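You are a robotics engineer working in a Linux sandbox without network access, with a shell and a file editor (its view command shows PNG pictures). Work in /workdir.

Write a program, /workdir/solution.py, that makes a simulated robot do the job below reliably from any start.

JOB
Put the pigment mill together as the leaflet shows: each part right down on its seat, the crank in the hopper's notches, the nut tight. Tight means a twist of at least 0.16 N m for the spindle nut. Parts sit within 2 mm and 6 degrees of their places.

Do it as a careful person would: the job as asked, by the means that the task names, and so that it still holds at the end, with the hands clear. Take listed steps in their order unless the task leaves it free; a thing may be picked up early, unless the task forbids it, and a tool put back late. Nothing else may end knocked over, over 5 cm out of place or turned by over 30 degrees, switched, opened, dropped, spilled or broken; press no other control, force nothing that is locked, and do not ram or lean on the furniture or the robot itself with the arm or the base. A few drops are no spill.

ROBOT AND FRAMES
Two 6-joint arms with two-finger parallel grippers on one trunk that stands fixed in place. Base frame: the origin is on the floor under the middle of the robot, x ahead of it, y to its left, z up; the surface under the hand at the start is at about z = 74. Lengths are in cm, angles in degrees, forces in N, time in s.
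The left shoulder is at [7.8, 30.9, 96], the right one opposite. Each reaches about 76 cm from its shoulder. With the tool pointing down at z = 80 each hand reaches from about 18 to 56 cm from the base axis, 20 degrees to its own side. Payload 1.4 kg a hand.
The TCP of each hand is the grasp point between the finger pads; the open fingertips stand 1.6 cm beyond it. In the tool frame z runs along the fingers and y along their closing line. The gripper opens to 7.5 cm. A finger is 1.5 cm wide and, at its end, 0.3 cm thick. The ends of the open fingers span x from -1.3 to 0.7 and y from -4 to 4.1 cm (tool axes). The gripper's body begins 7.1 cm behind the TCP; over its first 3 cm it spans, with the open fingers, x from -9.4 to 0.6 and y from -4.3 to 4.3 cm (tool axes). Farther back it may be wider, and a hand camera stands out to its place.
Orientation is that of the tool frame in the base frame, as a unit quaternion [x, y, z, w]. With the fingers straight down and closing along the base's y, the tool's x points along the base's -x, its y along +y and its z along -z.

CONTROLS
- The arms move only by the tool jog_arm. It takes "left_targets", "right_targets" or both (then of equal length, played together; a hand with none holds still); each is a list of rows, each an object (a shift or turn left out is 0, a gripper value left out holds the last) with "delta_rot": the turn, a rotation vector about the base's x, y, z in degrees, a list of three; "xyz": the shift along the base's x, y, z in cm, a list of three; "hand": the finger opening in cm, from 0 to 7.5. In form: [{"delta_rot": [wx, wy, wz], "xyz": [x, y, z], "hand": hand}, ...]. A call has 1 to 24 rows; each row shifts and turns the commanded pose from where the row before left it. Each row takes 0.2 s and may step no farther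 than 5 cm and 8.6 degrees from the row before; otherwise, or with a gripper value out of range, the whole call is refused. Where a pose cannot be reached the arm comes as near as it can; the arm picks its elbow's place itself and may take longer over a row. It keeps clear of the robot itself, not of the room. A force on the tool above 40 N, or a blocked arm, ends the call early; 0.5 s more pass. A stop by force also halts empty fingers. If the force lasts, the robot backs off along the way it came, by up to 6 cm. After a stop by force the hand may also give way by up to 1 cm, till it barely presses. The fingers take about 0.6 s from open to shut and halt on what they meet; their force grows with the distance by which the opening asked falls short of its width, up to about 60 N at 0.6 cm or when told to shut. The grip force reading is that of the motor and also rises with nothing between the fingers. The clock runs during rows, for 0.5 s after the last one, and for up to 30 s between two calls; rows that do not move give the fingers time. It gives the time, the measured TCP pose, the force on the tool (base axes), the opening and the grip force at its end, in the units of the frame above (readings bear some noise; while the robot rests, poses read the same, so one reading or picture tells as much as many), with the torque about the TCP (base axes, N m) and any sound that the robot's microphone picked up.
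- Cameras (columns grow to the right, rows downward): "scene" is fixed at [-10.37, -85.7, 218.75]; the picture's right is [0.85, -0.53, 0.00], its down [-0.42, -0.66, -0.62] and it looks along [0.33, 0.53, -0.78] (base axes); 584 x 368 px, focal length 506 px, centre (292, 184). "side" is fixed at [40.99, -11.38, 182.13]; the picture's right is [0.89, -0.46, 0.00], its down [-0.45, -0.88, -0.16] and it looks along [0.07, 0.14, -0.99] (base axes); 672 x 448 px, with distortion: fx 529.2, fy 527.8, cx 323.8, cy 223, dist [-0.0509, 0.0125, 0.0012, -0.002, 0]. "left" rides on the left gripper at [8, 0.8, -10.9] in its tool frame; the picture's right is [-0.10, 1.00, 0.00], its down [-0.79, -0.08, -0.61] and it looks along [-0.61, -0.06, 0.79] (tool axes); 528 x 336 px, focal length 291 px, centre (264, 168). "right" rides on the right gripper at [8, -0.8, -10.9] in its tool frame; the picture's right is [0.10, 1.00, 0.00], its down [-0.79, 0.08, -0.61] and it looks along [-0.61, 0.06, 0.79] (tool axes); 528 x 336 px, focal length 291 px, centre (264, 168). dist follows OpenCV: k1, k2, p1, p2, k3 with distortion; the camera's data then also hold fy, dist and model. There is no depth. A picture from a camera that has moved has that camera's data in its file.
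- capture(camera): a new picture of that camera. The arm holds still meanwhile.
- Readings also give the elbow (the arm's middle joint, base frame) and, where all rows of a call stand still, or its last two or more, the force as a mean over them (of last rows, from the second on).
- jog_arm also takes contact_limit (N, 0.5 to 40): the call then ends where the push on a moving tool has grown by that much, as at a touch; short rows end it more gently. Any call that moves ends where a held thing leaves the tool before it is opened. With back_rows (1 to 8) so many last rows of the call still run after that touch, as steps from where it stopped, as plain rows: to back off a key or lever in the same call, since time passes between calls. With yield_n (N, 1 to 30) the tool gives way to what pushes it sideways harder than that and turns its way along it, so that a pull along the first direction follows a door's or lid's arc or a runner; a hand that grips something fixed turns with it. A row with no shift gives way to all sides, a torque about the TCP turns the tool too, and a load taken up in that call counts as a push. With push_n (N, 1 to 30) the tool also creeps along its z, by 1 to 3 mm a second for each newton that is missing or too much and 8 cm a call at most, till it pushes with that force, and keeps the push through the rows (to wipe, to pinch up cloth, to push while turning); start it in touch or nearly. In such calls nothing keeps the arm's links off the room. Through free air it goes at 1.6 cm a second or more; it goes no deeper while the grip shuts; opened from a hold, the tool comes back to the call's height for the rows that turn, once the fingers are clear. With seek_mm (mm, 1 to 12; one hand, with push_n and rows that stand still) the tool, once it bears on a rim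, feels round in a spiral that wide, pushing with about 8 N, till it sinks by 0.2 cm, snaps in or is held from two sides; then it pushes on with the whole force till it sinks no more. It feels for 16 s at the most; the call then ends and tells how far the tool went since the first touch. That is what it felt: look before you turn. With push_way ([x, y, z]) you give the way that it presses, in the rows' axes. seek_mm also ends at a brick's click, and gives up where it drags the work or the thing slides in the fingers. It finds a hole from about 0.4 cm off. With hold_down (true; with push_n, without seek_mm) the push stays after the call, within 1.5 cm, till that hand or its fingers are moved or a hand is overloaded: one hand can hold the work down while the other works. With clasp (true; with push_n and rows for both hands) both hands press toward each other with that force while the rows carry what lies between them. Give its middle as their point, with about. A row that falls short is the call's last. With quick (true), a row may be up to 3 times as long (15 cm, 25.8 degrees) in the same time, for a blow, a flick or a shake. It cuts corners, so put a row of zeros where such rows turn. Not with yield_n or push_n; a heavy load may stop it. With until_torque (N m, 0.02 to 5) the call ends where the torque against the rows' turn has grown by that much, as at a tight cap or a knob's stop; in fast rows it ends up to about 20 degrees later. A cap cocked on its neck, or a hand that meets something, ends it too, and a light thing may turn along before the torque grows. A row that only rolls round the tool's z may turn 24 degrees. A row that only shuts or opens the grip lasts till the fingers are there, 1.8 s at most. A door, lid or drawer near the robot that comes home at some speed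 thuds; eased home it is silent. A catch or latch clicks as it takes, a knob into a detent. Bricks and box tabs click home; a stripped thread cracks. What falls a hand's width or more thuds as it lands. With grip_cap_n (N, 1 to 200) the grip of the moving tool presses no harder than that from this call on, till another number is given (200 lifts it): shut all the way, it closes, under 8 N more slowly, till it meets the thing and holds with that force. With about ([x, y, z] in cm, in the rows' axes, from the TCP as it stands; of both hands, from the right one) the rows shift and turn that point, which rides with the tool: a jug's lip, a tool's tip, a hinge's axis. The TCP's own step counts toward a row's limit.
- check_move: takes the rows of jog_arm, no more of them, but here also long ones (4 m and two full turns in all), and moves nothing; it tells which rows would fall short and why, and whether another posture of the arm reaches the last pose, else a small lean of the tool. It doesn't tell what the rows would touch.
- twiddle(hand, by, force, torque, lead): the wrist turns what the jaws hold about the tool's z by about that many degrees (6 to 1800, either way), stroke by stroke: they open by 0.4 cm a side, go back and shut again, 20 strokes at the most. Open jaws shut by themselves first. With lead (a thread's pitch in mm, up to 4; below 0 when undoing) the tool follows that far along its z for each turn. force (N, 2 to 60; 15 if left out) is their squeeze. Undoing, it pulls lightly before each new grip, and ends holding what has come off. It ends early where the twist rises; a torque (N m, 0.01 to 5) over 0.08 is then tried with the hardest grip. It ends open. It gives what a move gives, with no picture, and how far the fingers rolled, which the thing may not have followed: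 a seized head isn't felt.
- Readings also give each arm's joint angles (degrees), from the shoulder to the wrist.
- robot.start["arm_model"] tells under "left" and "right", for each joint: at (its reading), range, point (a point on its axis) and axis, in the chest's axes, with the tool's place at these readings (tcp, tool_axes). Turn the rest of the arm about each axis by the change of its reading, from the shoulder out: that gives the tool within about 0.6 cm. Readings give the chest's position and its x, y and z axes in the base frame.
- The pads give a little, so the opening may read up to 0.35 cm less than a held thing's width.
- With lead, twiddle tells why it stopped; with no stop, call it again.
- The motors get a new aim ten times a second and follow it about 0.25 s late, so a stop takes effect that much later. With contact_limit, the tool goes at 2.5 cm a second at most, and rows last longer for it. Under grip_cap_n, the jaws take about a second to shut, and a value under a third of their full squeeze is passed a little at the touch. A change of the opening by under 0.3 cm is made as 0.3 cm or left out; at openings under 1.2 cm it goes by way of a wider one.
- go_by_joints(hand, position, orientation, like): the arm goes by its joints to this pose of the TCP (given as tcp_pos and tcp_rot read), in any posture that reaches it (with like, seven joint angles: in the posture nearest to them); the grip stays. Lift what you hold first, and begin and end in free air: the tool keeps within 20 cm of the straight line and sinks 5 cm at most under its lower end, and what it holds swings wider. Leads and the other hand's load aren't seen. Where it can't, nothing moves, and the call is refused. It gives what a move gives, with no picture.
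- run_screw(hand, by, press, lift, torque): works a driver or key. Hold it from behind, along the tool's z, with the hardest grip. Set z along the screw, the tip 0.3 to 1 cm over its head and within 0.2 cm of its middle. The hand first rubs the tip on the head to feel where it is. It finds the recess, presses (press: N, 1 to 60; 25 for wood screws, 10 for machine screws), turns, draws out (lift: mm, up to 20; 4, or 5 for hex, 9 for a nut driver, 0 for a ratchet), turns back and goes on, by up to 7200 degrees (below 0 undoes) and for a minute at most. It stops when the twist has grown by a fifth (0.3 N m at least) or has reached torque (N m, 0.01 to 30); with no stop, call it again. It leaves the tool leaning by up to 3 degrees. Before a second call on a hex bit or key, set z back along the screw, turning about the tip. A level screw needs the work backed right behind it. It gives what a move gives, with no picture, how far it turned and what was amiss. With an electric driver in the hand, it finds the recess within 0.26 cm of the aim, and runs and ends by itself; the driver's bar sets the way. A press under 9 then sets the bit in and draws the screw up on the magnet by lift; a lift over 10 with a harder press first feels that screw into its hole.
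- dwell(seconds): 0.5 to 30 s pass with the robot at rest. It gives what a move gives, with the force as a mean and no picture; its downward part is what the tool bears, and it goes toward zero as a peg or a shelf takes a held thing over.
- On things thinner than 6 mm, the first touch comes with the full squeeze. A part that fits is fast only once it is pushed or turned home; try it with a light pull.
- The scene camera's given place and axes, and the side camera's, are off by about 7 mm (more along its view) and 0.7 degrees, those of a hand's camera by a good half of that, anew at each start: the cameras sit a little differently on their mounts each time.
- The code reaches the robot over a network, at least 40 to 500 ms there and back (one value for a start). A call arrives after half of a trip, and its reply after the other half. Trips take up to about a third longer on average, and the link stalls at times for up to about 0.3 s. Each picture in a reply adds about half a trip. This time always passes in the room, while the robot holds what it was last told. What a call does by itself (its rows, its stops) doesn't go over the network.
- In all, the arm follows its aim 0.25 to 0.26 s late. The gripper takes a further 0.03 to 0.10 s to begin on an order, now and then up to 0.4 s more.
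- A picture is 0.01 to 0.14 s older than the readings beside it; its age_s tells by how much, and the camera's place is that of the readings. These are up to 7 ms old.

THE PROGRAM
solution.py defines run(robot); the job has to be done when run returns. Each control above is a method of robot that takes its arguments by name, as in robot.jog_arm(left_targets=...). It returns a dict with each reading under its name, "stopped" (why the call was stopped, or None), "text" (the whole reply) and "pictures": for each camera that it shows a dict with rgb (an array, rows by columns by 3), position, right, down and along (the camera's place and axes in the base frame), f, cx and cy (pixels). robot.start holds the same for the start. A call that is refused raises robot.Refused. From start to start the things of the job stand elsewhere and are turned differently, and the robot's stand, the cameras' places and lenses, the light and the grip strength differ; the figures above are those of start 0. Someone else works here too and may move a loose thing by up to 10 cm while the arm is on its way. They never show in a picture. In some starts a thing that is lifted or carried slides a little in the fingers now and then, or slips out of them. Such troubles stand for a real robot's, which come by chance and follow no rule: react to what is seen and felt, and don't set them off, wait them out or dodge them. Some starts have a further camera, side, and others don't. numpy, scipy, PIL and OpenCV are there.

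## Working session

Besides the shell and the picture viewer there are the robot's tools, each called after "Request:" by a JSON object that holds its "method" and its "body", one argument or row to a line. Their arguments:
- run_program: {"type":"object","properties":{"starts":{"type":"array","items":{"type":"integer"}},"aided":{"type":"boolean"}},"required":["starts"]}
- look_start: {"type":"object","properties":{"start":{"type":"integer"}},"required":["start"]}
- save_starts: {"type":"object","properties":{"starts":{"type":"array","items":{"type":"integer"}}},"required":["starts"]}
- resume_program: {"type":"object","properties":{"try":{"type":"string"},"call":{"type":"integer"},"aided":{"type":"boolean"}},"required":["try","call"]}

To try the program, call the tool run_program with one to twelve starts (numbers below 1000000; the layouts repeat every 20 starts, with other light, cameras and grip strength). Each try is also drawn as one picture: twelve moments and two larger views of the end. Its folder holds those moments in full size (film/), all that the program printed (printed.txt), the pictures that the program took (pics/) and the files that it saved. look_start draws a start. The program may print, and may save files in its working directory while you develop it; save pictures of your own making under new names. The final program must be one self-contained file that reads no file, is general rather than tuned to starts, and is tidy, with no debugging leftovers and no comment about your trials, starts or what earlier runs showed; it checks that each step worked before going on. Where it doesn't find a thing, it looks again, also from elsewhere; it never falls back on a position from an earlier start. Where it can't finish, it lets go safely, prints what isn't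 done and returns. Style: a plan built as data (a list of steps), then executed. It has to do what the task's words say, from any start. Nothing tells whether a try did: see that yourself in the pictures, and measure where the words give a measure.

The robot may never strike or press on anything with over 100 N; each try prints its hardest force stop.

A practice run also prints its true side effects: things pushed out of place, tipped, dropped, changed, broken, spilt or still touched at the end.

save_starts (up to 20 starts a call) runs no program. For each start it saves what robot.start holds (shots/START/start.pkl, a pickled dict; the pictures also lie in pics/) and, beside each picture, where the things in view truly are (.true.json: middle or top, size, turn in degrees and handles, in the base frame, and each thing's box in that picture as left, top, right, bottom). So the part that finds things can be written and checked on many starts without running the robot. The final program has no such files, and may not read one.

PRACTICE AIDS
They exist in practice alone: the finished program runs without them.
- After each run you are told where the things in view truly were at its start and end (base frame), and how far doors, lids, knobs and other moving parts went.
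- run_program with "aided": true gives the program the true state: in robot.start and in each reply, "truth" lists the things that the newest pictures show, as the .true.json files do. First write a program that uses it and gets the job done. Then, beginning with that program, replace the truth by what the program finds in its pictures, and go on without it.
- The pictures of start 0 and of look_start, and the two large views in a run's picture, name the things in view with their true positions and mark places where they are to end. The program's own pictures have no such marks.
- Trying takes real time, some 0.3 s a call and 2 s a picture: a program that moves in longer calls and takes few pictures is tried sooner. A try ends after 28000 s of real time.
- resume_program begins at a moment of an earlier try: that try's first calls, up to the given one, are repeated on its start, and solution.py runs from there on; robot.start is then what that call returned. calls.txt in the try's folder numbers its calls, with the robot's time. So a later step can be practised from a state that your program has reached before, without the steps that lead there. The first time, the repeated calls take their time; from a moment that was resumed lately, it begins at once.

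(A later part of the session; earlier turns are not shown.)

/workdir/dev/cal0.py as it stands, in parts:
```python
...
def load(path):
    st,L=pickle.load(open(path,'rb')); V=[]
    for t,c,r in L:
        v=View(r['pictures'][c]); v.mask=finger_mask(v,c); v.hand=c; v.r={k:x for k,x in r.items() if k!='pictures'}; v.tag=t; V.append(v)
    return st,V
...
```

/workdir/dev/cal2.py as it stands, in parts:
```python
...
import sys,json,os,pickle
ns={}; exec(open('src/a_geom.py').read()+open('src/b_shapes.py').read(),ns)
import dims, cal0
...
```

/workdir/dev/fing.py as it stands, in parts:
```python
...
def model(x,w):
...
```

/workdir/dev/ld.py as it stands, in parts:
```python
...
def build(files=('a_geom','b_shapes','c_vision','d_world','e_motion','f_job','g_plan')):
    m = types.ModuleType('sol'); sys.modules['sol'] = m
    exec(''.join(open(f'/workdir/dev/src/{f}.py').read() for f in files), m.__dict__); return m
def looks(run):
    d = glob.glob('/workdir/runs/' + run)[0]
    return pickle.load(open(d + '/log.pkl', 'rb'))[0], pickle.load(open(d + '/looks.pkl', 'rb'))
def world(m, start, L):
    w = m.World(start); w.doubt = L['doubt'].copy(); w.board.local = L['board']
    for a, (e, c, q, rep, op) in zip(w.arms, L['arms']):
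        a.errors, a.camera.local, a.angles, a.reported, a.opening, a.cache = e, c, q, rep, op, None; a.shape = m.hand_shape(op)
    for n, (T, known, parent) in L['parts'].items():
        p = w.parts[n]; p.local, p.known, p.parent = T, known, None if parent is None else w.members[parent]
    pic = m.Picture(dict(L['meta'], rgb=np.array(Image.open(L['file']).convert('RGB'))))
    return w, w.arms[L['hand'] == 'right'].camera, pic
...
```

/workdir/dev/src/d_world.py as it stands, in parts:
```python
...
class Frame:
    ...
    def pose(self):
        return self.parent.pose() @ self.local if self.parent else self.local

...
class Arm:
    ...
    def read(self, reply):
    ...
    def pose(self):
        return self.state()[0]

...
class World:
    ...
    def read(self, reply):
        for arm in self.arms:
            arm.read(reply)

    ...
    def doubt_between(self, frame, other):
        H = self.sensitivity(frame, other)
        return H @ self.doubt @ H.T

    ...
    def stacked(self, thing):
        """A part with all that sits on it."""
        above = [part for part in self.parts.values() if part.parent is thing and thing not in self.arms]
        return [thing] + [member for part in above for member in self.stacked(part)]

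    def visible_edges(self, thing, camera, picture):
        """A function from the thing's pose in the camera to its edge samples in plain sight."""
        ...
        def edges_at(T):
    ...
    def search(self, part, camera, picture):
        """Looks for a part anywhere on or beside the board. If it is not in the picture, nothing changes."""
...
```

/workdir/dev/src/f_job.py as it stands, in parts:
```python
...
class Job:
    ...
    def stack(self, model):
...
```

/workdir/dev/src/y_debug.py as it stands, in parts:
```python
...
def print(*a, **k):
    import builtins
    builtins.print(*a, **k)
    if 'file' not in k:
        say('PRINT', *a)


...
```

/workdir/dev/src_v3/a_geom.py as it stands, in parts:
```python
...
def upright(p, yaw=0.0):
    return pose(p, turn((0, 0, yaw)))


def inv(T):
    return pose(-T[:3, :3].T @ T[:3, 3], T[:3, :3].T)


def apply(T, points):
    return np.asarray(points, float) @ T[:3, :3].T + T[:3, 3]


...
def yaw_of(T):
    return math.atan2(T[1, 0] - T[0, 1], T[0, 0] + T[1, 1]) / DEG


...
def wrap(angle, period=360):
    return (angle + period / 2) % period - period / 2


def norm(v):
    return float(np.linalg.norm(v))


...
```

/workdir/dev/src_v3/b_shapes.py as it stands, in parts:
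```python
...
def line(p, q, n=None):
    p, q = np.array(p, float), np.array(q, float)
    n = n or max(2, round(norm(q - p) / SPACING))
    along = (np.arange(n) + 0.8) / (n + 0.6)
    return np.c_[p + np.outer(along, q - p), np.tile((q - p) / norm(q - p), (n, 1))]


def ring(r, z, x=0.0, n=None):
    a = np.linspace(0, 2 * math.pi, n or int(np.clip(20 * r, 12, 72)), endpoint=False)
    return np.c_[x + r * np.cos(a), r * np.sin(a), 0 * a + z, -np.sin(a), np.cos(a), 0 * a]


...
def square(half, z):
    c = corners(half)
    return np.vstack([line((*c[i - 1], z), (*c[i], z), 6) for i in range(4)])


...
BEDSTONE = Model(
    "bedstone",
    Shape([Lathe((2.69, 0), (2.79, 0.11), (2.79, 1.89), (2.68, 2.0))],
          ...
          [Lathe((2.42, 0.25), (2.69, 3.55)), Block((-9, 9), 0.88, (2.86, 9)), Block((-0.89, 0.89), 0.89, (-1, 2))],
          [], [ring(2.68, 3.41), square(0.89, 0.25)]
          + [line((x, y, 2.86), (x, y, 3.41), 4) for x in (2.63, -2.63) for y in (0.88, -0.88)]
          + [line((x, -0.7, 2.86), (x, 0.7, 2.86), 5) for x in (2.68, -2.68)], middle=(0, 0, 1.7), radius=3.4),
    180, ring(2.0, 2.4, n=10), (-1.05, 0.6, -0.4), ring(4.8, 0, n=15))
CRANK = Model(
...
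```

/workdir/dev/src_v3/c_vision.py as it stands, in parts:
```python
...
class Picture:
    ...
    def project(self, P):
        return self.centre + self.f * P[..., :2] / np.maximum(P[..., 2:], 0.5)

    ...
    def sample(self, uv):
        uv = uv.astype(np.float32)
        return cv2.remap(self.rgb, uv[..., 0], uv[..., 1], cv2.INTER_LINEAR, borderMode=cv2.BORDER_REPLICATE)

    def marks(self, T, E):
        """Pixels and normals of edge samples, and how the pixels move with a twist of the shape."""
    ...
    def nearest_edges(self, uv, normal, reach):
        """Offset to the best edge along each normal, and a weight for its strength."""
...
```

```bash
cd /workdir/dev; cat src/y_debug.py; cat ld.py; cat h1.py; cat y5.py; ls /workdir /workdir/runs 2>/dev/null | head -60
```

```text
# ================================================================ development hooks
import pickle, time, sys
np.set_printoptions(suppress=True, precision=2, linewidth=220)
LOG = []
DBG = dict(n=0, calls=0, truth=None, t=0.0, snap=True)


def draw(world, arm, pic, scale=2):
    im = cv2.resize((255 * (pic.rgb / 255) ** .7).astype(np.uint8), None, fx=scale, fy=scale, interpolation=cv2.INTER_CUBIC)
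    for t in [arm] + [p for p in world.parts.values() if p.known and not isinstance(p.parent, Part)]:
        T = inv(arm.camera.pose()) @ t.pose()
        E = world.visible_edges(t, arm.camera, pic)(T)
        if len(E) < 2:
            continue
        uv, n, _ = pic.marks(T, E)
        off, w = pic.nearest_edges(uv, n, 1)
        for p, o, ww in zip(uv, off, w):
            cv2.circle(im, tuple(int(x) for x in np.round(((p + .5) * scale - .5) * 16)), int(7 * scale), (0, 255, 0) if ww > .2 and abs(o) < .8 else (255, 0, 0), -1, cv2.LINE_AA, 4)
    return im


class Spy:
    def __init__(self, robot):
        self.robot, self.start, self.Refused = robot, robot.start, robot.Refused

    def __getattr__(self, name):
        f = getattr(self.robot, name)

        def call(**kw):
            r = f(**kw)
            DBG['calls'] += 1
            DBG['t'] = r.get('time_s', DBG['t'])
            DBG['last'] = r
            LOG.append((name, kw, {k: ({c: {a: b for a, b in d.items() if a != 'rgb'} for c, d in v.items()} if k == 'pictures' else v) for k, v in r.items()}))
            if r.get('truth'):
                DBG['truth'] = r.get('truth')
            if r.get('stopped'):
                say('   STOPPED', r['stopped'][:90])
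            for l in r['text'].splitlines():
                if 'sound' in l.lower() or 'heard' in l.lower():
                    say('   SOUND', l)
            return r
        return call


def say(*a):
    with open('dbg.txt', 'a') as f:
        print(f"[{DBG['calls']:4d} {DBG['t']:6.1f}]", *a, file=f)


def print(*a, **k):
    import builtins
    builtins.print(*a, **k)
    if 'file' not in k:
        say('PRINT', *a)


def truth_of(name):
    for t in DBG['truth'] or []:
        if t['name'] == name:
            return f"TRUE {t['centre']} yaw {t['yaw']} tilt {t['tilt']} foot {t['foot_top_z'][0]}"
    return ''


def debug_rel(job, part, hand):
    T = job.on_mill(part)
    say(f"   {part.name} rel {T[:3, 3]} yaw {yaw_of(part.pose()):.1f} (mill {yaw_of(job.mill.pose()):.1f}) tilt {turn_of(leaning(T))[:2]}",
        truth_of(part.name), 'F', hand.arm.force, 'w', hand.arm.opening)


def after(cls, name):
    def deco(post):
        f = getattr(cls, name)

        def g(self, *a, **k):
            DBG['caller_' + name] = sys._getframe(1).f_code.co_name
            r = f(self, *a, **k)
            post(self, r, *a, **k)
            return r
        setattr(cls, name, g)
    return deco


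NOTES = []


@after(Hand, 'picture')
def _(self, r):
    DBG['pic'] = r
    NOTES.clear()


@after(World, 'track')
def _(self, r, thing, *a):
    if r is not None or thing.score:
        NOTES.append(f"{thing.name[:4]} {thing.score:.2f}{'' if r else '!' if r is False else '?'}")


@after(World, 'check_yaw')
def _(self, r, part, *a):
    NOTES.append(f"Y:{part.name[:4]} {yaw_of(part.pose()):.0f}")


@after(World, 'search')
def _(self, r, part, *a):
    NOTES.append(f"S:{part.name[:4]} {part.score:.2f}" + (f"@{part.pose()[:3, 3].round(1)} y{yaw_of(part.pose()):.0f} t{tilt_of(part.pose()):.0f}" if r else ''))


@after(Job, 'look')
def _(job, r, hand, *a, **k):
    tag = DBG['caller_look'].strip('<>').replace('stays', 'approach')
    say(DBG['n'], hand.name, tag, ' '.join(NOTES))
    if DBG['snap'] and (tag != 'regrip_nut' or DBG['n'] % 5 == 0):
        cv2.imwrite(f"v{DBG['n']:03d}_{hand.name[0]}_{tag}.jpg", draw(job.world, hand.arm, DBG['pic'])[..., ::-1], [1, 88])
    DBG['n'] += 1


@after(Job, 'snug')
def _(job, r, hand, idle):
    say('SNUG', r, 'idle', idle)


@after(Job, 'observe')
def _(job, r, hand, fitting):
    debug_rel(job, job.part(fitting.model), hand)


@after(Job, 'sink')
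def _(job, r, hand, part, *a, **k):
    say('    sink', round(job.height(part), 2), 'behind', round(r, 2), job.on_mill(part)[:2, 3], hand.arm.force)


@after(Job, 'plan_grasp')
def _(job, r, fitting):
    say('PLAN', fitting.model.name, r[0].name, np.array(r[1:]), truth_of(fitting.model.name))


@after(Job, 'swing')
def _(job, r, hand, *a, **k):
    tr = {t['name'][:4]: t['yaw'] for t in DBG['truth'] or [] if t['name'] in ('spindle nut', 'crank', 'mill base')}
    say('    swing hd', round(hand.heading(), 1), 'z', round(job.height(job.part(NUT)), 3), 'F', hand.arm.force, 'T', hand.arm.torque, 'w', hand.arm.opening, DBG['last'][hand.name + '_finger_force'], tr)


def save_state(job, name):
    w = job.world
    st = dict(doubt=w.doubt, board=w.board.local, crank_yaw=job.crank_yaw, calls=DBG['calls'], lead=[h.lead for h in job.hands],
              arms=[(a.errors, a.camera.local, a.angles) for a in w.arms], worker=job.hands.index(job.worker) if job.worker else None, source=job.source,
              parts={n: (p.local, p.known, w.members.index(p.parent) if p.parent else None) for n, p in w.parts.items()}, start=dict(job.hands[0].robot.start))
    pickle.dump(st, open(f'state_{name}.pkl', 'wb'))
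    say('SAVED', name)


def load_state(robot):
    st = pickle.loads(STATE)
    robot.start = st['start']
    job = Job(robot)
    w = job.world
    w.board.local, job.crank_yaw, job.source = st['board'], st['crank_yaw'], st.get('source')
    job.worker = None if st.get('worker') is None else job.hands[st['worker']]
    for a, h, (e, c, q), lead in zip(w.arms, job.hands, st['arms'], st['lead']):
        a.errors, a.camera.local, a.angles, a.cache, h.lead = e, c, q, None, lead
    for n, (T, known, parent) in st['parts'].items():
        p = w.parts[n]
        p.local, p.known, p.parent = T, known, None if parent is None else w.members[parent]
    w.doubt = st['doubt']
    DBG['calls'] = st['calls']
    job.hands[0].jog([{}])
    return job


def logged(i, step):
    def action(job, *a):
        step[1](job, *a)
        if a and isinstance(a[0], Model):
            debug_rel(job, job.part(a[0]), job.hands[0])
        save_state(job, str(i))
    return (step[0], action) + tuple(step[2:])


PLAN[:] = [logged(i, s) for i, s in enumerate(PLAN)]
plain_run = run


def run(robot):
    try:
        plain_run(Spy(robot))
    finally:
        pickle.dump((dict(robot.start), LOG), open('log.pkl', 'wb'))
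import sys, pickle, glob, types, numpy as np
from PIL import Image
def build(files=('a_geom','b_shapes','c_vision','d_world','e_motion','f_job','g_plan')):
    m = types.ModuleType('sol'); sys.modules['sol'] = m
    exec(''.join(open(f'/workdir/dev/src/{f}.py').read() for f in files), m.__dict__); return m
def looks(run):
    d = glob.glob('/workdir/runs/' + run)[0]
    return pickle.load(open(d + '/log.pkl', 'rb'))[0], pickle.load(open(d + '/looks.pkl', 'rb'))
def world(m, start, L):
    w = m.World(start); w.doubt = L['doubt'].copy(); w.board.local = L['board']
    for a, (e, c, q, rep, op) in zip(w.arms, L['arms']):
        a.errors, a.camera.local, a.angles, a.reported, a.opening, a.cache = e, c, q, rep, op, None; a.shape = m.hand_shape(op)
    for n, (T, known, parent) in L['parts'].items():
        p = w.parts[n]; p.local, p.known, p.parent = T, known, None if parent is None else w.members[parent]
    pic = m.Picture(dict(L['meta'], rgb=np.array(Image.open(L['file']).convert('RGB'))))
    return w, w.arms[L['hand'] == 'right'].camera, pic
def truth(L, name):
    for t in L['truth'] or []:
        if t['name'] == name: return t
from ld import *
import cv2
m = build(); np.set_printoptions(suppress=True, precision=2, linewidth=220)
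tiles=[]; keep=[]
for run in ['016_start%d'%s for s in (21,22,25,26,32,33,34,35,36,37,38,39)]:
    start, LL = looks(run); psi = 0; last = {}; done=False
    for L in LL:
        for t in L['truth'] or []: last[t['name']] = t
        if not L['tag'].startswith('stays/approach') or L['hand']!='left' or L['parts']['runner stone'][2]!=5+0 and False: continue
        w, cam, pic = world(m, start, L); p=w.parts['copper hopper']; c=w.parts['crank']
        if m.norm((p.pose() - cam.parent.pose())[:2, 3]) > 4 or p.parent is not w.board or done: continue
        fit=w.fit(p,cam,pic); edges_at=w.visible_edges(p,cam,pic); sc=[]
        ys=np.arange(-15,15.1,1)
        for y in ys:
            T = fit.pose @ m.upright((0, 0, 0), y); E = edges_at(T); uv, nrm, _ = pic.marks(T, E); off, st = pic.nearest_edges(uv, nrm, 1.2)
            sc.append((st*np.exp(-(off/.9)**2)).sum()/(len(E)+10))
        y=ys[np.argmax(sc)]; T=fit.pose @ m.upright((0,0,0),y); done=True
        print(run,L['n'],y,np.array(sc[::2]))
        g=np.mgrid[-2.5:2.5:250j,-2.5:2.5:250j]; P=np.stack([g[1],g[0],0*g[0]+.25],-1)
        tiles.append(pic.sample(pic.project(m.apply(T,P))))
im=np.vstack([np.hstack(tiles[:6]),np.hstack(tiles[6:12])]); im=(255*(im/im.max())**.5).astype('uint8').copy()
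for i in range(12):
    ox,oy=250*(i%6),250*(i//6)
    for k in range(-2,3):
        for j in range(-2,3): cv2.circle(im,(ox+125+50*k,oy+125+50*j),1,(0,255,0),-1)
Image.fromarray(im).save('/workdir/z.png')
from ld import *
import time
m = build(); np.set_printoptions(suppress=True, precision=2, linewidth=220)
out = []
for run in sys.argv[2:]:
    start, LL = looks(run); psi = 0; last = {}
    for L in LL:
        w, cam, pic = world(m, start, L)
        for t in L['truth'] or []: last[t['name']] = t
        c = w.parts['crank']
        if c.known and c.parent is w.board and 'crank' in last: psi = m.wrap(m.yaw_of(c.pose()) - last['crank']['yaw'])
        mounted = [p.name for p in w.stacked(w.parts['mill base'])]
        if 'copper hopper' in mounted and c.parent in w.arms: break
        tag = L['tag']
        for name in ('runner stone', 'copper hopper'):
            p = w.parts[name]
            if not p.known or name not in last: continue
            own = p.parent is cam.parent and tag.startswith('carry')
            top = name == mounted[-1] and (tag.startswith('watch') or tag.startswith('confirm/attempt'))
            appr = tag.startswith('approach') and p.parent is w.board and m.norm((p.pose() - cam.parent.pose())[:2, 3]) < 5
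            if not (own or top or appr): continue
            S = p.model.symmetry; local = p.local.copy(); t0 = time.time(); rows = []
            for y in np.arange(-S // 2, S // 2, 7.5):
                p.local = local @ m.upright((0, 0, 0), y)
                fit = w.fit(p, cam, pic, (0, 0, 0, 0, 0, 6))
                rows.append((y, fit.score, m.wrap(m.yaw_of(cam.pose() @ fit.pose) - psi - last[name]['yaw'], S)))
            p.local = local
            out.append(dict(run=run, n=L['n'], name=name, tag=tag, hand=L['hand'], rows=np.array(rows), t=time.time() - t0, err=m.wrap(m.yaw_of(p.pose()) - psi - last[name]['yaw'], S)))
pickle.dump(out, open(sys.argv[1], 'wb'))
/workdir:
__pycache__
dev
m_left.png
m_right.png
m_scene.png
m_side.png
pics
runs
shots
solution.py
start0
z.png
z2.png

/workdir/runs:
002_start7
003_start0
004_start0
005_start1
005_start2
006_start0
006_start1
006_start2
006_start3
007_start1
008_start0
009_start0
009_start1
010_start0
011_start0
012_start4
012_start5
012_start6
012_start7
013_start10
013_start11
013_start12
013_start13
013_start14
013_start15
013_start16
013_start17
013_start18
013_start19
013_start8
013_start9
014_start0
014_start1
014_start10
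014_start11
014_start12
014_start13
014_start16
014_start18
014_start19
014_start2
014_start3
014_start9
015_start20
```

```bash
cd /workdir/dev; export OMP_NUM_THREADS=1 OPENBLAS_NUM_THREADS=1; cat > h2.py <<'E'
from ld import *
import cv2
m = build(); np.set_printoptions(suppress=True, precision=2, linewidth=220)
tiles=[]
for run in ['016_start%d'%s for s in (21,22,26,33,35,38)]:
    start, LL = looks(run); k=0; row=[]
    for L in LL:
        if not L['tag'].startswith('stays') or L['hand']!='left': continue
        w, cam, pic = world(m, start, L); p=w.parts['copper hopper']
        if m.norm((p.pose() - cam.parent.pose())[:2, 3]) > 4 or p.parent is not w.board or k>1: continue
        k+=1
        T=m.inv(cam.pose())@p.pose(); c=pic.project(m.apply(T,[0,0,1.7]))
        print(run,L['n'],(m.inv(T)[:3,3]).round(1))
        g=np.mgrid[-62:62:300j,-62:62:300j]; im=pic.sample(np.stack([g[1]+c[0],g[0]+c[1]],-1))
        row.append((255*(im/255)**.6).astype('uint8'))
    tiles.append(np.vstack(row))
Image.fromarray(np.hstack(tiles)).save('/workdir/z.png')
E
python3 h2.py
```

```text
016_start21 44 [-9.3 -9.3 15.5]
016_start21 45 [-9.6 -9.6  9.1]
016_start22 49 [-10.9  -8.6  16.2]
016_start22 51 [-10.8  -8.6  16.1]
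016_start26 45 [-10.   -9.6  16.6]
016_start26 46 [-10.3  -9.9   9.7]
016_start33 41 [-10.6  -8.6  15.5]
016_start33 42 [-11.1  -8.7   8.9]
016_start35 37 [ -9.6 -10.2  15.8]
016_start35 38 [-10.2 -10.4   8.7]
016_start38 49 [-9.2 -9.6 15.2]
016_start38 50 [-9.7 -9.7  8.5]
```

View /workdir/z.png

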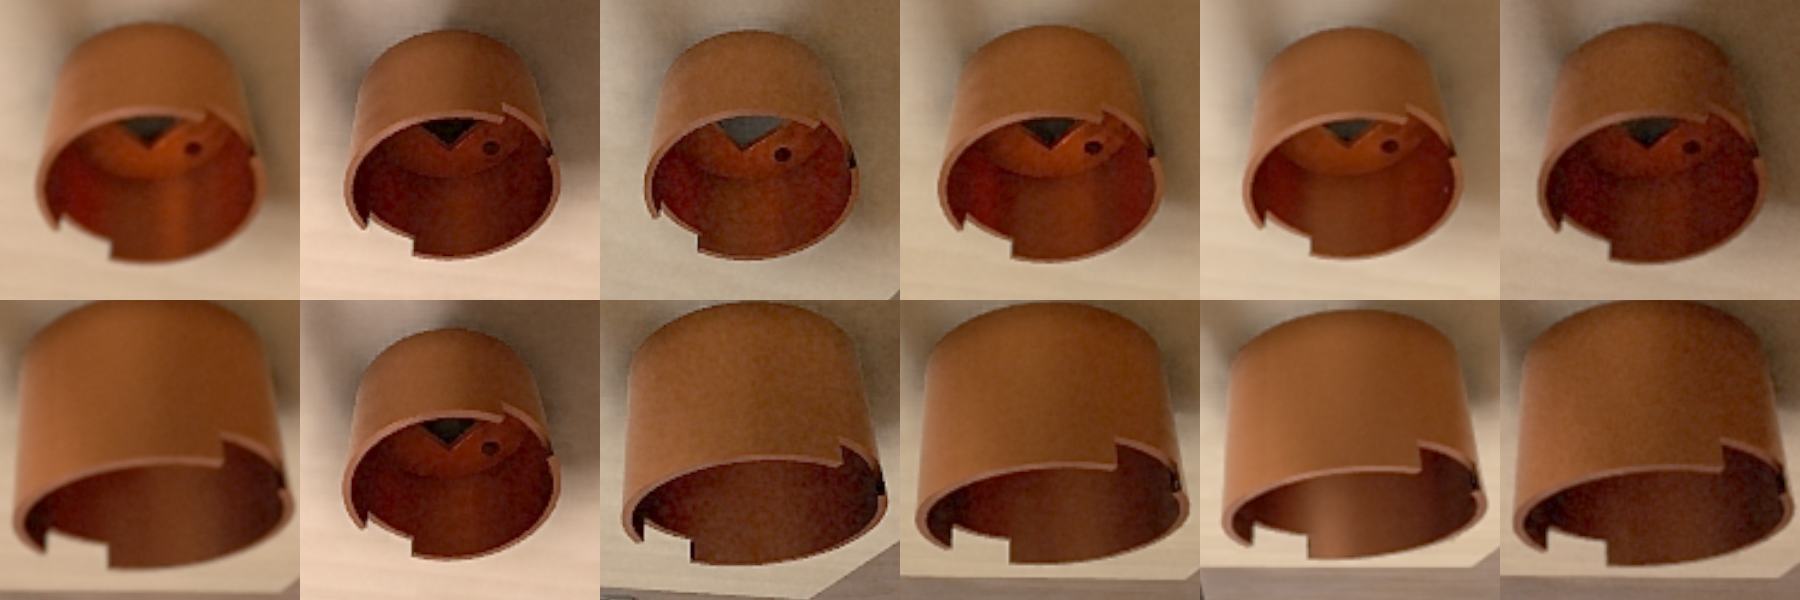

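```bash
cd /workdir/dev; export OMP_NUM_THREADS=1 OPENBLAS_NUM_THREADS=1; cat > h3.py <<'E'
from ld import *
import cv2
m = build(); np.set_printoptions(suppress=True, precision=2, linewidth=220)
tiles=[]
for run,ns in (('016_start21',(44,45)),('016_start22',(51,52)),('016_start33',(41,42))):
    start, LL = looks(run); row=[]
    for L in LL:
        if L['n'] not in ns: continue
        w, cam, pic = world(m, start, L); p=w.parts['copper hopper']
        T=m.inv(cam.pose())@p.pose(); c=pic.project(m.apply(T,[0,0,2.2]))
        S=560; R=64
        g=np.mgrid[-R:R:S*1j,-R:R:S*1j]; im=pic.sample(np.stack([g[1]+c[0],g[0]+c[1]],-1))
        im=(255*(im/255)**.6).astype('uint8').copy()
        E=w.visible_edges(p,cam,pic)(T); uv,n,_=pic.marks(T,E); off,st=pic.nearest_edges(uv,n,1)
        for q,o,s in zip(uv,off,st):
            cv2.circle(im,tuple(int(x) for x in np.round((q-c+R)*(S-1)/(2*R))),2,(0,255,0) if s>.2 and abs(o)<.8 else (0,80,255),-1)
        row.append(im); print(run,L['n'],len(E),np.sqrt(np.diag(w.doubt_between(p,cam))))
    tiles.append(np.vstack(row))
Image.fromarray(np.hstack(tiles)).save('/workdir/z.png')
E
python3 h3.py
```

```text
016_start21 44 184 [0.02 0.02 0.03 0.19 0.17 0.36]
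016_start21 45 153 [0.02 0.02 0.02 0.17 0.16 0.32]
016_start22 51 185 [0.02 0.02 0.02 0.14 0.14 0.53]
016_start22 52 153 [0.02 0.02 0.02 0.17 0.15 0.44]
016_start33 41 183 [0.02 0.02 0.03 0.2  0.16 0.51]
016_start33 42 154 [0.02 0.02 0.02 0.17 0.16 0.54]
```

View /workdir/z.png

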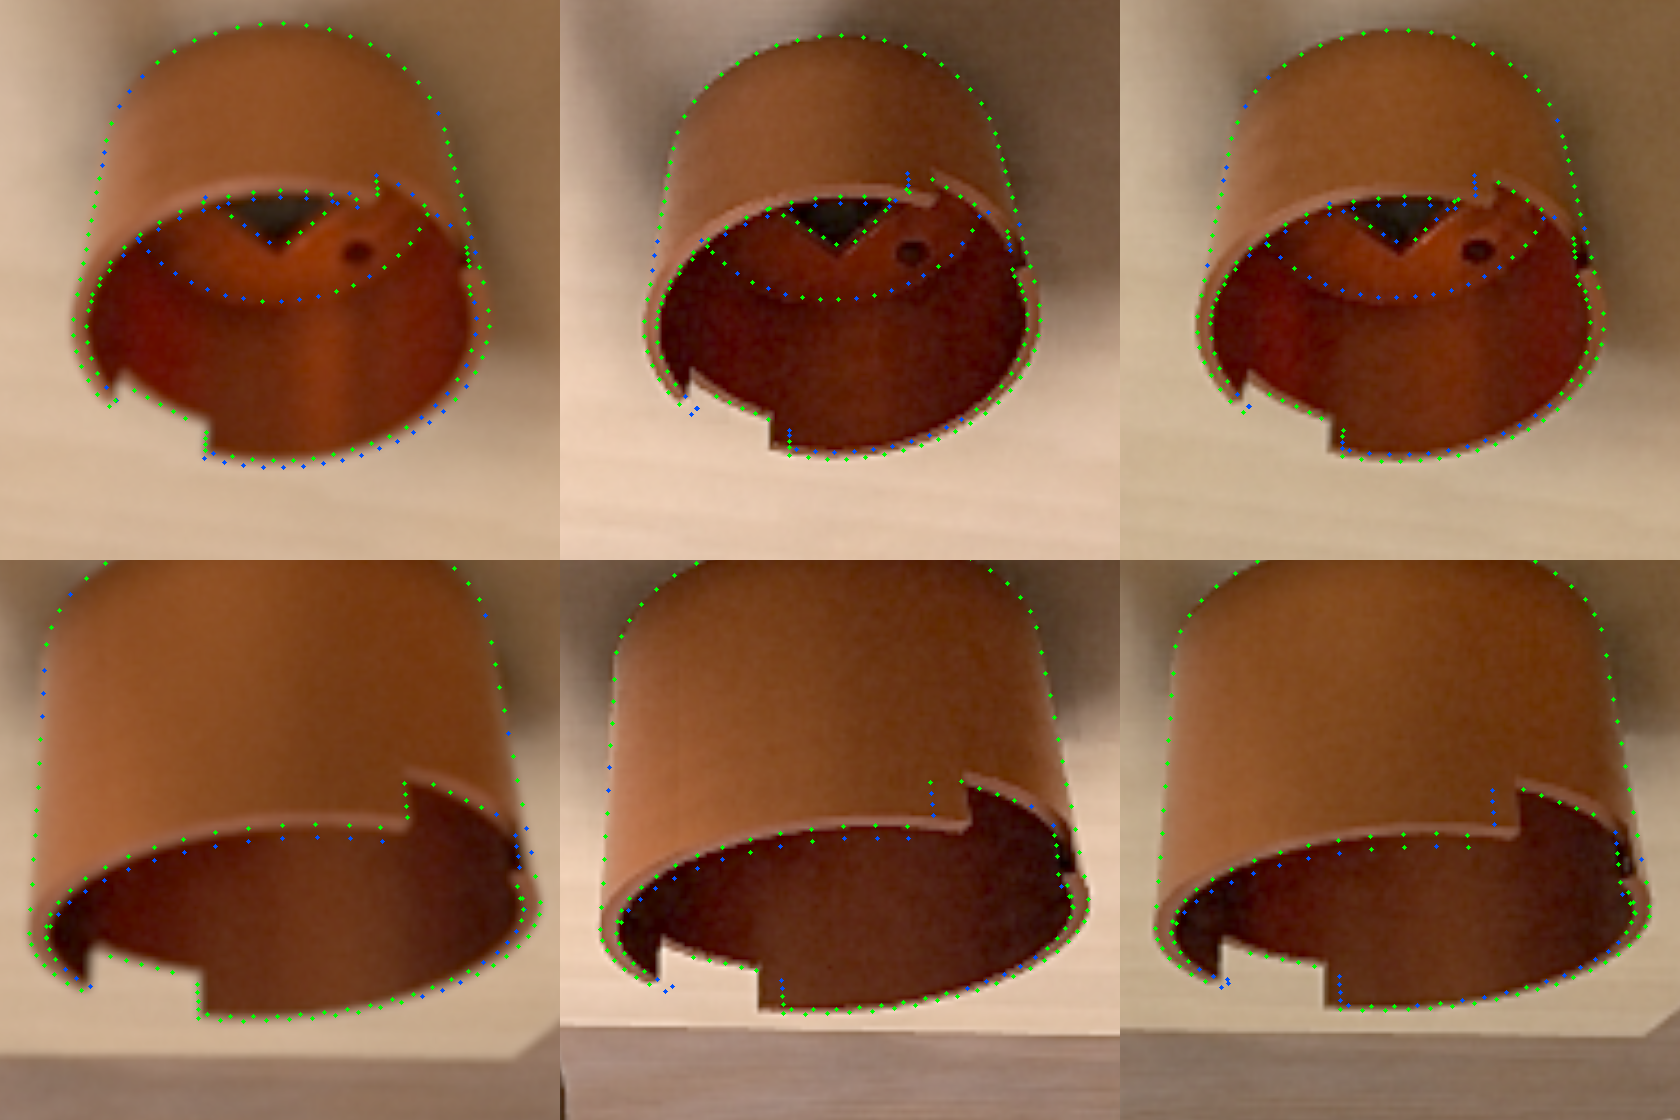

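```bash
cd /workdir/dev; export OMP_NUM_THREADS=1 OPENBLAS_NUM_THREADS=1; cp -r src src_v4; python3 - <<'E'
s=open('src/b_shapes.py').read()
old=s[s.index("          [], [ring(2.68, 3.41), square(0.89, 0.25)]"):s.index("    180, ring(2.0, 2.4, n=10)")]
new='''          [], [ring(2.68, 3.41), square(0.89, 0.25)]
          + [line((x, y, 2.86), (x, y, 3.41), 6) for x in (2.53, 2.71, -2.53, -2.71) for y in (0.88, -0.88)]
          + [line((x, -0.7, 2.86), (x, 0.7, 2.86), 5) for x in (2.68, -2.68)], middle=(0, 0, 1.7), radius=3.4),
'''
open('src/b_shapes.py','w').write(s.replace(old,new))
E
cat > y6.py <<'E'
from ld import *
import time
m = build(); np.set_printoptions(suppress=True, precision=2, linewidth=220)
out = []
for run in sys.argv[2:]:
    start, LL = looks(run); psi = 0; last = {}
    for L in LL:
        w, cam, pic = world(m, start, L)
        for t in L['truth'] or []: last[t['name']] = t
        c = w.parts['crank']
        if c.known and c.parent is w.board and 'crank' in last: psi = m.wrap(m.yaw_of(c.pose()) - last['crank']['yaw'])
        mounted = [p.name for p in w.stacked(w.parts['mill base'])]
        if 'copper hopper' in mounted and c.parent in w.arms: break
        tag = L['tag']
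        for name in ('mill base', 'bedstone', 'runner stone', 'copper hopper'):
            p = w.parts[name]
            if not p.known or name not in last: continue
            held = p.parent in w.arms and name == 'copper hopper'
            top = name == mounted[-1] and (tag.startswith('watch') or tag.startswith('confirm/attempt'))
            appr = tag.startswith(('approach','stays')) and p.parent is w.board and m.norm((p.pose() - cam.parent.pose())[:2, 3]) < 5
            if not (held or top or appr): continue
            S = p.model.symmetry; t0 = time.time(); rows = []
            fit = w.fit(p, cam, pic); edges_at = w.visible_edges(p, cam, pic)
            for y in np.arange(-S // 2, S // 2, 1.5):
                T = fit.pose @ m.upright((0, 0, 0), y); E = edges_at(T)
                if len(E) < 4: rows.append((y, 0, 0, 0, 0)); continue
                uv, nrm, mo = pic.marks(T, E); a = abs((nrm[:, None] @ mo)[:, 0, 5]); k = a > 0.08
                if not k.any(): rows.append((y, 0, 0, 0, 0)); continue
                off, st = pic.nearest_edges(uv[k], nrm[k], 1.2); g = np.exp(-(off / 1.0) ** 2)
                rows.append((y, (st * g).sum(), (st ** 2 * g).sum(), (st ** 2 * g * a[k]).sum(), k.sum()))
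            kind = 'held-own' if held and p.parent is cam.parent else 'held-other' if held else 'top' if top else 'appr-%s' % ('high' if cam.parent.pose()[2,3]-p.pose()[2,3] > 5.5 else 'low')
            out.append(dict(run=run, n=L['n'], name=name, tag=tag, kind=kind, rows=np.array(rows), t=time.time() - t0, S=S, age=last[name] in (L['truth'] or []),
                 err=m.wrap(m.yaw_of(cam.pose() @ fit.pose) - psi - last[name]['yaw'], S)))
pickle.dump(out, open(sys.argv[1], 'wb'))
E
A=$(cd ../runs; ls -d 016_* | head -6); B=$(cd ../runs; ls -d 016_* | tail -6)
time (python3 y6.py ya.pkl $A & python3 y6.py yb.pkl $B; wait)
```

```text
real	1m39.931s
user	2m59.832s
sys	0m0.503s
```

```bash
cd /workdir/dev; cat > y7.py <<'E'
import pickle, numpy as np, collections
np.set_printoptions(suppress=True, precision=1, linewidth=230)
D = pickle.load(open('ya.pkl','rb')) + pickle.load(open('yb.pkl','rb'))
G = collections.defaultdict(list)
for d in D: G[d['name'], d['kind']].append(d)
wrap=lambda a,S:(a+S/2)%S-S/2
for k in sorted(G):
    print(k, len(G[k]), 't', np.mean([d['t'] for d in G[k]]).round(2))
    e0=np.array([d['err'] for d in G[k]]); print('   now   rms %.1f >4: %d >8: %d'%(np.sqrt(np.mean(e0**2)),(abs(e0)>4).sum(),(abs(e0)>8).sum()))
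    for c in (1,2,3):
        e=[];mg=[]
        for d in G[k]:
            r=d['rows']; i=r[:,c].argmax(); e.append(wrap(d['err']+r[i,0],d['S'])); far=abs(wrap(r[:,0]-r[i,0],d['S']))>5; mg.append(r[i,c]/(r[far,c].max()+1e-3))
        e=np.array(e);mg=np.array(mg); bad=abs(e)>4
        print('   col',c,'med|e| %.1f >4: %d >8: %d'%(np.median(abs(e)),bad.sum(),(abs(e)>8).sum()),'margin good q10/50',np.percentile(mg[~bad],[10,50]).round(2) if (~bad).any() else '','bad',np.sort(mg[bad])[::-1][:6].round(2))
E
python3 y7.py
```

```text
('bedstone', 'appr-high') 18 t 0.2
   now   rms 0.8 >4: 0 >8: 0
   col 1 med|e| 1.2 >4: 0 >8: 0 margin good q10/50 [1.3 1.4] bad []
   col 2 med|e| 1.2 >4: 0 >8: 0 margin good q10/50 [1.3 1.4] bad []
   col 3 med|e| 0.6 >4: 0 >8: 0 margin good q10/50 [1.2 1.5] bad []
('bedstone', 'appr-low') 25 t 0.19
   now   rms 0.6 >4: 0 >8: 0
   col 1 med|e| 26.7 >4: 23 >8: 23 margin good q10/50 [1.2 1.4] bad [1.5 1.4 1.3 1.3 1.2 1.2]
   col 2 med|e| 26.7 >4: 23 >8: 22 margin good q10/50 [1.2 1.4] bad [1.4 1.4 1.3 1.3 1.2 1.2]
   col 3 med|e| 35.0 >4: 23 >8: 23 margin good q10/50 [1.2 1.3] bad [1.7 1.5 1.4 1.4 1.3 1.3]
('bedstone', 'top') 38 t 0.23
   now   rms 1.4 >4: 0 >8: 0
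   col 1 med|e| 5.5 >4: 23 >8: 13 margin good q10/50 [1.1 1.2] bad [1.3 1.2 1.2 1.2 1.2 1.2]
   col 2 med|e| 5.1 >4: 22 >8: 12 margin good q10/50 [1.1 1.2] bad [1.4 1.3 1.2 1.2 1.2 1.2]
   col 3 med|e| 3.2 >4: 18 >8: 11 margin good q10/50 [1.  1.2] bad [1.4 1.2 1.2 1.2 1.1 1.1]
('copper hopper', 'appr-high') 31 t 0.45
   now   rms 3.8 >4: 5 >8: 2
   col 1 med|e| 0.4 >4: 3 >8: 3 margin good q10/50 [1.1 1.2] bad [1.4 1.1 1. ]
   col 2 med|e| 0.4 >4: 2 >8: 2 margin good q10/50 [1.1 1.2] bad [1.2 1.1]
   col 3 med|e| 36.0 >4: 25 >8: 25 margin good q10/50 [1. 1.] bad [1.3 1.3 1.3 1.2 1.2 1.2]
('copper hopper', 'appr-low') 14 t 0.43
   now   rms 3.6 >4: 2 >8: 1
   col 1 med|e| 0.5 >4: 1 >8: 1 margin good q10/50 [1.  1.2] bad [1.]
   col 2 med|e| 0.5 >4: 0 >8: 0 margin good q10/50 [1.1 1.3] bad []
   col 3 med|e| 35.4 >4: 8 >8: 8 margin good q10/50 [1.  1.1] bad [1.3 1.2 1.1 1.1 1.1 1.1]
('copper hopper', 'held-other') 79 t 0.53
   now   rms 3.8 >4: 18 >8: 6
   col 1 med|e| 36.2 >4: 57 >8: 56 margin good q10/50 [1.  1.1] bad [1.4 1.4 1.4 1.4 1.4 1.3]
   col 2 med|e| 36.4 >4: 56 >8: 56 margin good q10/50 [1.  1.1] bad [1.4 1.4 1.4 1.4 1.4 1.4]
   col 3 med|e| 34.8 >4: 67 >8: 67 margin good q10/50 [1. 1.] bad [1.6 1.5 1.5 1.5 1.5 1.4]
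('copper hopper', 'held-own') 93 t 0.47
   now   rms 3.8 >4: 21 >8: 7
   col 1 med|e| 0.5 >4: 10 >8: 10 margin good q10/50 [1.1 1.3] bad [1.4 1.2 1.1 1.1 1.1 1.1]
   col 2 med|e| 0.6 >4: 9 >8: 9 margin good q10/50 [1.1 1.4] bad [1.4 1.2 1.1 1.1 1.1 1.1]
   col 3 med|e| 35.3 >4: 57 >8: 57 margin good q10/50 [1.  1.1] bad [1.5 1.5 1.5 1.4 1.4 1.4]
('copper hopper', 'top') 37 t 0.54
   now   rms 6.0 >4: 1 >8: 1
   col 1 med|e| 1.8 >4: 17 >8: 17 margin good q10/50 [1.  1.2] bad [1.5 1.4 1.3 1.2 1.1 1.1]
   col 2 med|e| 1.0 >4: 13 >8: 13 margin good q10/50 [1.1 1.2] bad [1.4 1.3 1.2 1.2 1.1 1.1]
   col 3 med|e| 21.1 >4: 24 >8: 24 margin good q10/50 [1.  1.1] bad [1.8 1.7 1.6 1.6 1.5 1.4]
('mill base', 'top') 19 t 0.46
   now   rms 1.0 >4: 0 >8: 0
   col 1 med|e| 13.2 >4: 17 >8: 16 margin good q10/50 [1.1 1.1] bad [1.3 1.3 1.2 1.2 1.2 1.1]
   col 2 med|e| 13.2 >4: 17 >8: 16 margin good q10/50 [1.1 1.1] bad [1.4 1.3 1.2 1.2 1.2 1.2]
   col 3 med|e| 11.4 >4: 12 >8: 12 margin good q10/50 [1. 1.] bad [1.2 1.2 1.1 1.1 1.1 1.1]
('runner stone', 'appr-high') 13 t 0.24
   now   rms 0.6 >4: 0 >8: 0
   col 1 med|e| 0.3 >4: 0 >8: 0 margin good q10/50 [1.5 1.6] bad []
   col 2 med|e| 0.3 >4: 0 >8: 0 margin good q10/50 [1.5 1.6] bad []
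   col 3 med|e| 0.4 >4: 0 >8: 0 margin good q10/50 [1.5 1.6] bad []
('runner stone', 'appr-low') 26 t 0.23
   now   rms 0.3 >4: 0 >8: 0
   col 1 med|e| 0.2 >4: 1 >8: 1 margin good q10/50 [1.4 1.6] bad [1.2]
   col 2 med|e| 0.2 >4: 1 >8: 1 margin good q10/50 [1.4 1.6] bad [1.1]
   col 3 med|e| 0.2 >4: 0 >8: 0 margin good q10/50 [1.6 2.1] bad []
('runner stone', 'top') 41 t 0.28
   now   rms 6.8 >4: 1 >8: 1
   col 1 med|e| 6.1 >4: 28 >8: 13 margin good q10/50 [1.5 1.7] bad [1.9 1.8 1.8 1.7 1.7 1.7]
   col 2 med|e| 6.0 >4: 28 >8: 12 margin good q10/50 [1.5 1.7] bad [1.9 1.9 1.9 1.8 1.7 1.6]
   col 3 med|e| 6.1 >4: 29 >8: 14 margin good q10/50 [1.6 1.9] bad [1.7 1.6 1.6 1.6 1.6 1.6]
```

```bash
cd /workdir/dev; cat > y8.py <<'E'
import pickle, numpy as np, collections
np.set_printoptions(suppress=True, precision=1, linewidth=250)
D = pickle.load(open('ya.pkl','rb')) + pickle.load(open('yb.pkl','rb'))
G = collections.defaultdict(list)
for d in D:
    if 'hopper' in d['name']: G[d['name'], d['kind']].append(d)
wrap=lambda a,S:(a+S/2)%S-S/2
for k in sorted(G):
    print(k, len(G[k]))
    for c in (1,2):
        e=[];mg=[]
        for d in G[k]:
            r=d['rows']; r=r[abs(r[:,0])<16]; i=r[:,c].argmax(); e.append(wrap(d['err']+r[i,0],d['S'])); far=abs(wrap(r[:,0]-r[i,0],d['S']))>4; mg.append(r[i,c]/(r[far,c].max()+1e-3))
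        e=np.array(e);mg=np.array(mg); bad=abs(e)>3
        print('   col',c,'med|e| %.1f >3: %d >8: %d'%(np.median(abs(e)),bad.sum(),(abs(e)>8).sum()),'margin good q10/50',np.percentile(mg[~bad],[10,50]).round(2),'bad',np.sort(mg[bad])[::-1][:6].round(2))
for d in G['copper hopper','appr-high'][:40:4]:
    r=d['rows']; print(d['run'],d['n'],round(d['err'],1),r[30:90:2,2].round().astype(int), r[60,4])
E
python3 y8.py
```

```text
('copper hopper', 'appr-high') 31
   col 1 med|e| 0.4 >3: 1 >8: 0 margin good q10/50 [1.4 1.7] bad [1.]
   col 2 med|e| 0.4 >3: 0 >8: 0 margin good q10/50 [1.4 1.7] bad []
('copper hopper', 'appr-low') 14
   col 1 med|e| 0.5 >3: 1 >8: 1 margin good q10/50 [1.5 1.8] bad [1.]
   col 2 med|e| 0.5 >3: 0 >8: 0 margin good q10/50 [1.6 2. ] bad []
('copper hopper', 'held-other') 79
   col 1 med|e| 0.9 >3: 15 >8: 11 margin good q10/50 [1.1 1.4] bad [1.5 1.3 1.2 1.2 1.2 1.1]
   col 2 med|e| 0.8 >3: 13 >8: 10 margin good q10/50 [1.1 1.5] bad [1.6 1.2 1.2 1.1 1.1 1.1]
('copper hopper', 'held-own') 93
   col 1 med|e| 0.5 >3: 2 >8: 1 margin good q10/50 [1.5 2. ] bad [1.2 1. ]
   col 2 med|e| 0.5 >3: 2 >8: 1 margin good q10/50 [1.7 2.2] bad [1.3 1. ]
('copper hopper', 'top') 37
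   col 1 med|e| 0.6 >3: 3 >8: 2 margin good q10/50 [1.1 2.1] bad [1.2 1.1 1.1]
   col 2 med|e| 0.6 >3: 2 >8: 2 margin good q10/50 [1.3 2.4] bad [1.1 1.1]
016_start21 44 0.0 [16 14 16 14 23 21 14 17 19 10 10  9 13 14 16 27 17 14 11 10  8  8  7  6  4  6  4 16  6  3] 50.0
016_start22 51 7.2 [21 15 21 23 23 24 12 10 11  9 20 19 25 30 17 25 15 17 11 16 11 10  7 10  4 21  8 12  7  9] 50.0
016_start25 44 -0.7 [12 14 17 11  9 12 13 18 17  4  2  2  9 10 12 23 12  8  4  7 10  4  3  3  4  4  1 12  6  6] 38.0
016_start26 63 -0.6 [16 10 20 16 15 15 18 18 16  5  3  4 12 10 12 22 12 12  8  6  6  6  4  6  7  4  6 17  4  5] 40.0
016_start33 42 3.1 [11 18 12 16 14 19 16  5  3  3 10  8 10 17 25 11  6  6  4  3  3  3  4  3  4  4 19  2  2  2] 40.0
016_start34 41 3.9 [11 18 10 13 14 16 14 13  5  4  9 13 13 20 19  8  6  6  4  5  3  2  3  3  2  4 12  2  3  2] 40.0
016_start36 46 -0.7 [11  9 17  9 15 14 16 17  6  4  2  7  7 10 14 24  9  8  6  6  5  5  5  6  5  3  3 18  4  5] 39.0
016_start38 50 -0.4 [14 10 20 11 12  8 15 18 15  5  5  4  9 10 11 21  9  5  6  7  6  6  5  3  4  3  4 14  4  1] 38.0
```

```bash
cd /workdir/runs; python3 - <<'E'
import glob,re,collections,numpy as np
seat={'bedstone':4.62,'runner stone':6.62,'copper hopper':8.79,'crank':11.64}
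R=collections.defaultdict(list)
for d in sorted(glob.glob('01[56]_*')):
    L=open(d+'/dbg.txt').read().splitlines()
    for i,l in enumerate(L):
        if 'SAVED' in l and l.split()[-1] in '1234':
            rel=[x for x in L[:i] if ' rel [' in x][-2:]
            out=[]
            for x in rel:
                m=re.search(r'\]\s+(.*) rel \[(.*?)\].*tilt \[(.*?)\] TRUE.*tilt ([\d.]+)',x)
                if not m: continue
                p=np.array(m[2].split(),float); t=np.array(m[3].split(),float)
                out+= [p[2]-seat[m[1]],np.hypot(*p[:2]),np.hypot(*t),float(m[4])]
            if len(out)==8: R[m[1]].append(out)
np.set_printoptions(suppress=True,precision=2,linewidth=200)
for k,v in R.items():
    v=np.array(v); print(k,len(v)); print(' min',v.min(0)); print(' med',np.median(v,0)); print(' max',v.max(0))
E
grep -n "hopper rel\|sink\|PRINT" 016_start22/dbg.txt | tail -24 | cut -c1-210
```

```text
bedstone 24
 min [-0.04  0.01  0.07  0.   -0.01  0.    0.    0.  ]
 med [-0.02  0.04  0.29  0.    0.    0.01  0.02  0.  ]
 max [0.12 0.17 1.22 1.   0.02 0.03 0.04 0.  ]
runner stone 24
 min [-1.83  0.03  0.08  0.   -0.03  0.01  0.    0.  ]
 med [ 0.01  0.07  0.28  0.   -0.01  0.03  0.03  0.  ]
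 max [0.2  0.36 2.14 1.   0.02 0.04 0.05 0.  ]
copper hopper 23
 min [-0.21  0.06  0.17  0.   -0.07  0.01  0.03  0.  ]
 med [-0.05  0.15  0.63  0.   -0.02  0.04  0.12  0.  ]
 max [-0.01  0.35  1.21  1.    0.    0.07  0.33  0.  ]
crank 23
 min [-0.03  0.02  0.4   1.   -0.03  0.01  0.04  0.  ]
 med [0.01 0.08 1.15 1.   0.   0.04 0.1  0.  ]
 max [0.19 0.13 3.16 4.   0.02 0.06 0.26 0.  ]
28:[  58   74.2]     sink 6.08 behind 0.0 [-0.01  0.02] [ 0.1 -1.3 -3. ]
32:[  68   82.5]     sink 5.23 behind 0.57 [ 0.08 -0.2 ] [-5.9  3.2 11.3]
36:[  74   87.6]     sink 6.03 behind 0.0 [-0.32  0.14] [ 3.  -1.8  0. ]
40:[  84   95.9]     sink 4.3 behind 0.4 [-0.03 -0.11] [-4.8  4.3 14. ]
63:[ 148  158.8]     sink 13.05 behind 0.0 [ 0.   -0.02] [-0.5 -0.4 -0.3]
67:[ 154  165.1]     sink 6.68 behind 0.0 [ 0.02 -0.04] [ 0.7 -0.2  1.1]
71:[ 159  168.9]     sink 6.25 behind 0.51 [ 0.16 -0.01] [-9.9 -2.1 19.2]
93:[ 198  218.7]    copper hopper rel [-0.33 -0.04 15.9 ] yaw -89.5 (mill 0.4) tilt [0.16 0.47] TRUE [54.3, -1.7, 92.8] yaw -96.0 tilt 0 foot 91.1 F [-5.8  4.2 -2.2] w 5.64
96:[ 209  228.2]    copper hopper rel [ 0.28  0.14 14.43] yaw -89.8 (mill 0.4) tilt [ 0.05 -0.46] TRUE [54.8, -1.7, 91.4] yaw -95.0 tilt 0 foot 89.7 F [ 3.8 -1.9 -0.9] w 5.64
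99:[ 212  230.4]    copper hopper rel [ 0.11  0.09 14.53] yaw -89.2 (mill 0.4) tilt [-0.13 -0.26] TRUE [54.6, -1.9, 91.5] yaw -95.0 tilt 0 foot 89.8 F [ 5.7 -3.  -0.5] w 5.64
100:[ 216  235.1]     sink 12.99 behind 0.0 [-0.1   0.11] [ 0.5  0.  -0.5]
103:[ 218  235.1]    copper hopper rel [-0.09  0.11 13.12] yaw -89.5 (mill 0.5) tilt [0.32 0.06] TRUE [54.4, -1.9, 90.1] yaw -96.0 tilt 0 foot 88.4 F [ 0.5  0.  -0.5] w 5.64
104:[ 220  238.9]     sink 9.75 behind 0.0 [-0.39  0.31] [0.4 0.2 0.7]
107:[ 222  238.9]    copper hopper rel [-0.35  0.28  9.81] yaw -89.4 (mill 0.5) tilt [0.47 0.5 ] TRUE [54.2, -1.8, 86.8] yaw -96.0 tilt 1 foot 85.1 F [0.4 0.2 0.7] w 5.64
108:[ 227  244.7]     sink 9.18 behind 0.57 [ 0.76 -0.75] [-4.3  2.2  4.6]
111:[ 229  244.7]    copper hopper rel [0.51 0.3  9.07] yaw -90.3 (mill 0.5) tilt [8.29 2.61] TRUE [54.9, -2.4, 86.4] yaw -101.0 tilt 13 foot 83.8 F [-4.3  2.2  4.6] w 5.58
114:[ 234  250.2] PRINT Trouble with the copper hopper: the copper hopper is not on its seat.
133:[ 270  321.1] PRINT Trouble with the copper hopper: cannot find the copper hopper.
136:[ 274  329.4] PRINT Trouble with the copper hopper: no way to grip the copper hopper.
162:[ 326  437.8] PRINT Trouble with the copper hopper: cannot find the copper hopper.
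178:[ 356  502.8] PRINT Trouble with the copper hopper: cannot find the copper hopper.
194:[ 386  563.9] PRINT Trouble with the copper hopper: cannot find the copper hopper.
210:[ 416  621.2] PRINT Trouble with the copper hopper: cannot find the copper hopper.
211:[ 416  621.2] PRINT Stopped: gave up on the copper hopper. Not done: seat the hopper on the runner's square; lay the crank in the hopper's notches; screw the nut onto the spindle; turn the crank as the leaf
```

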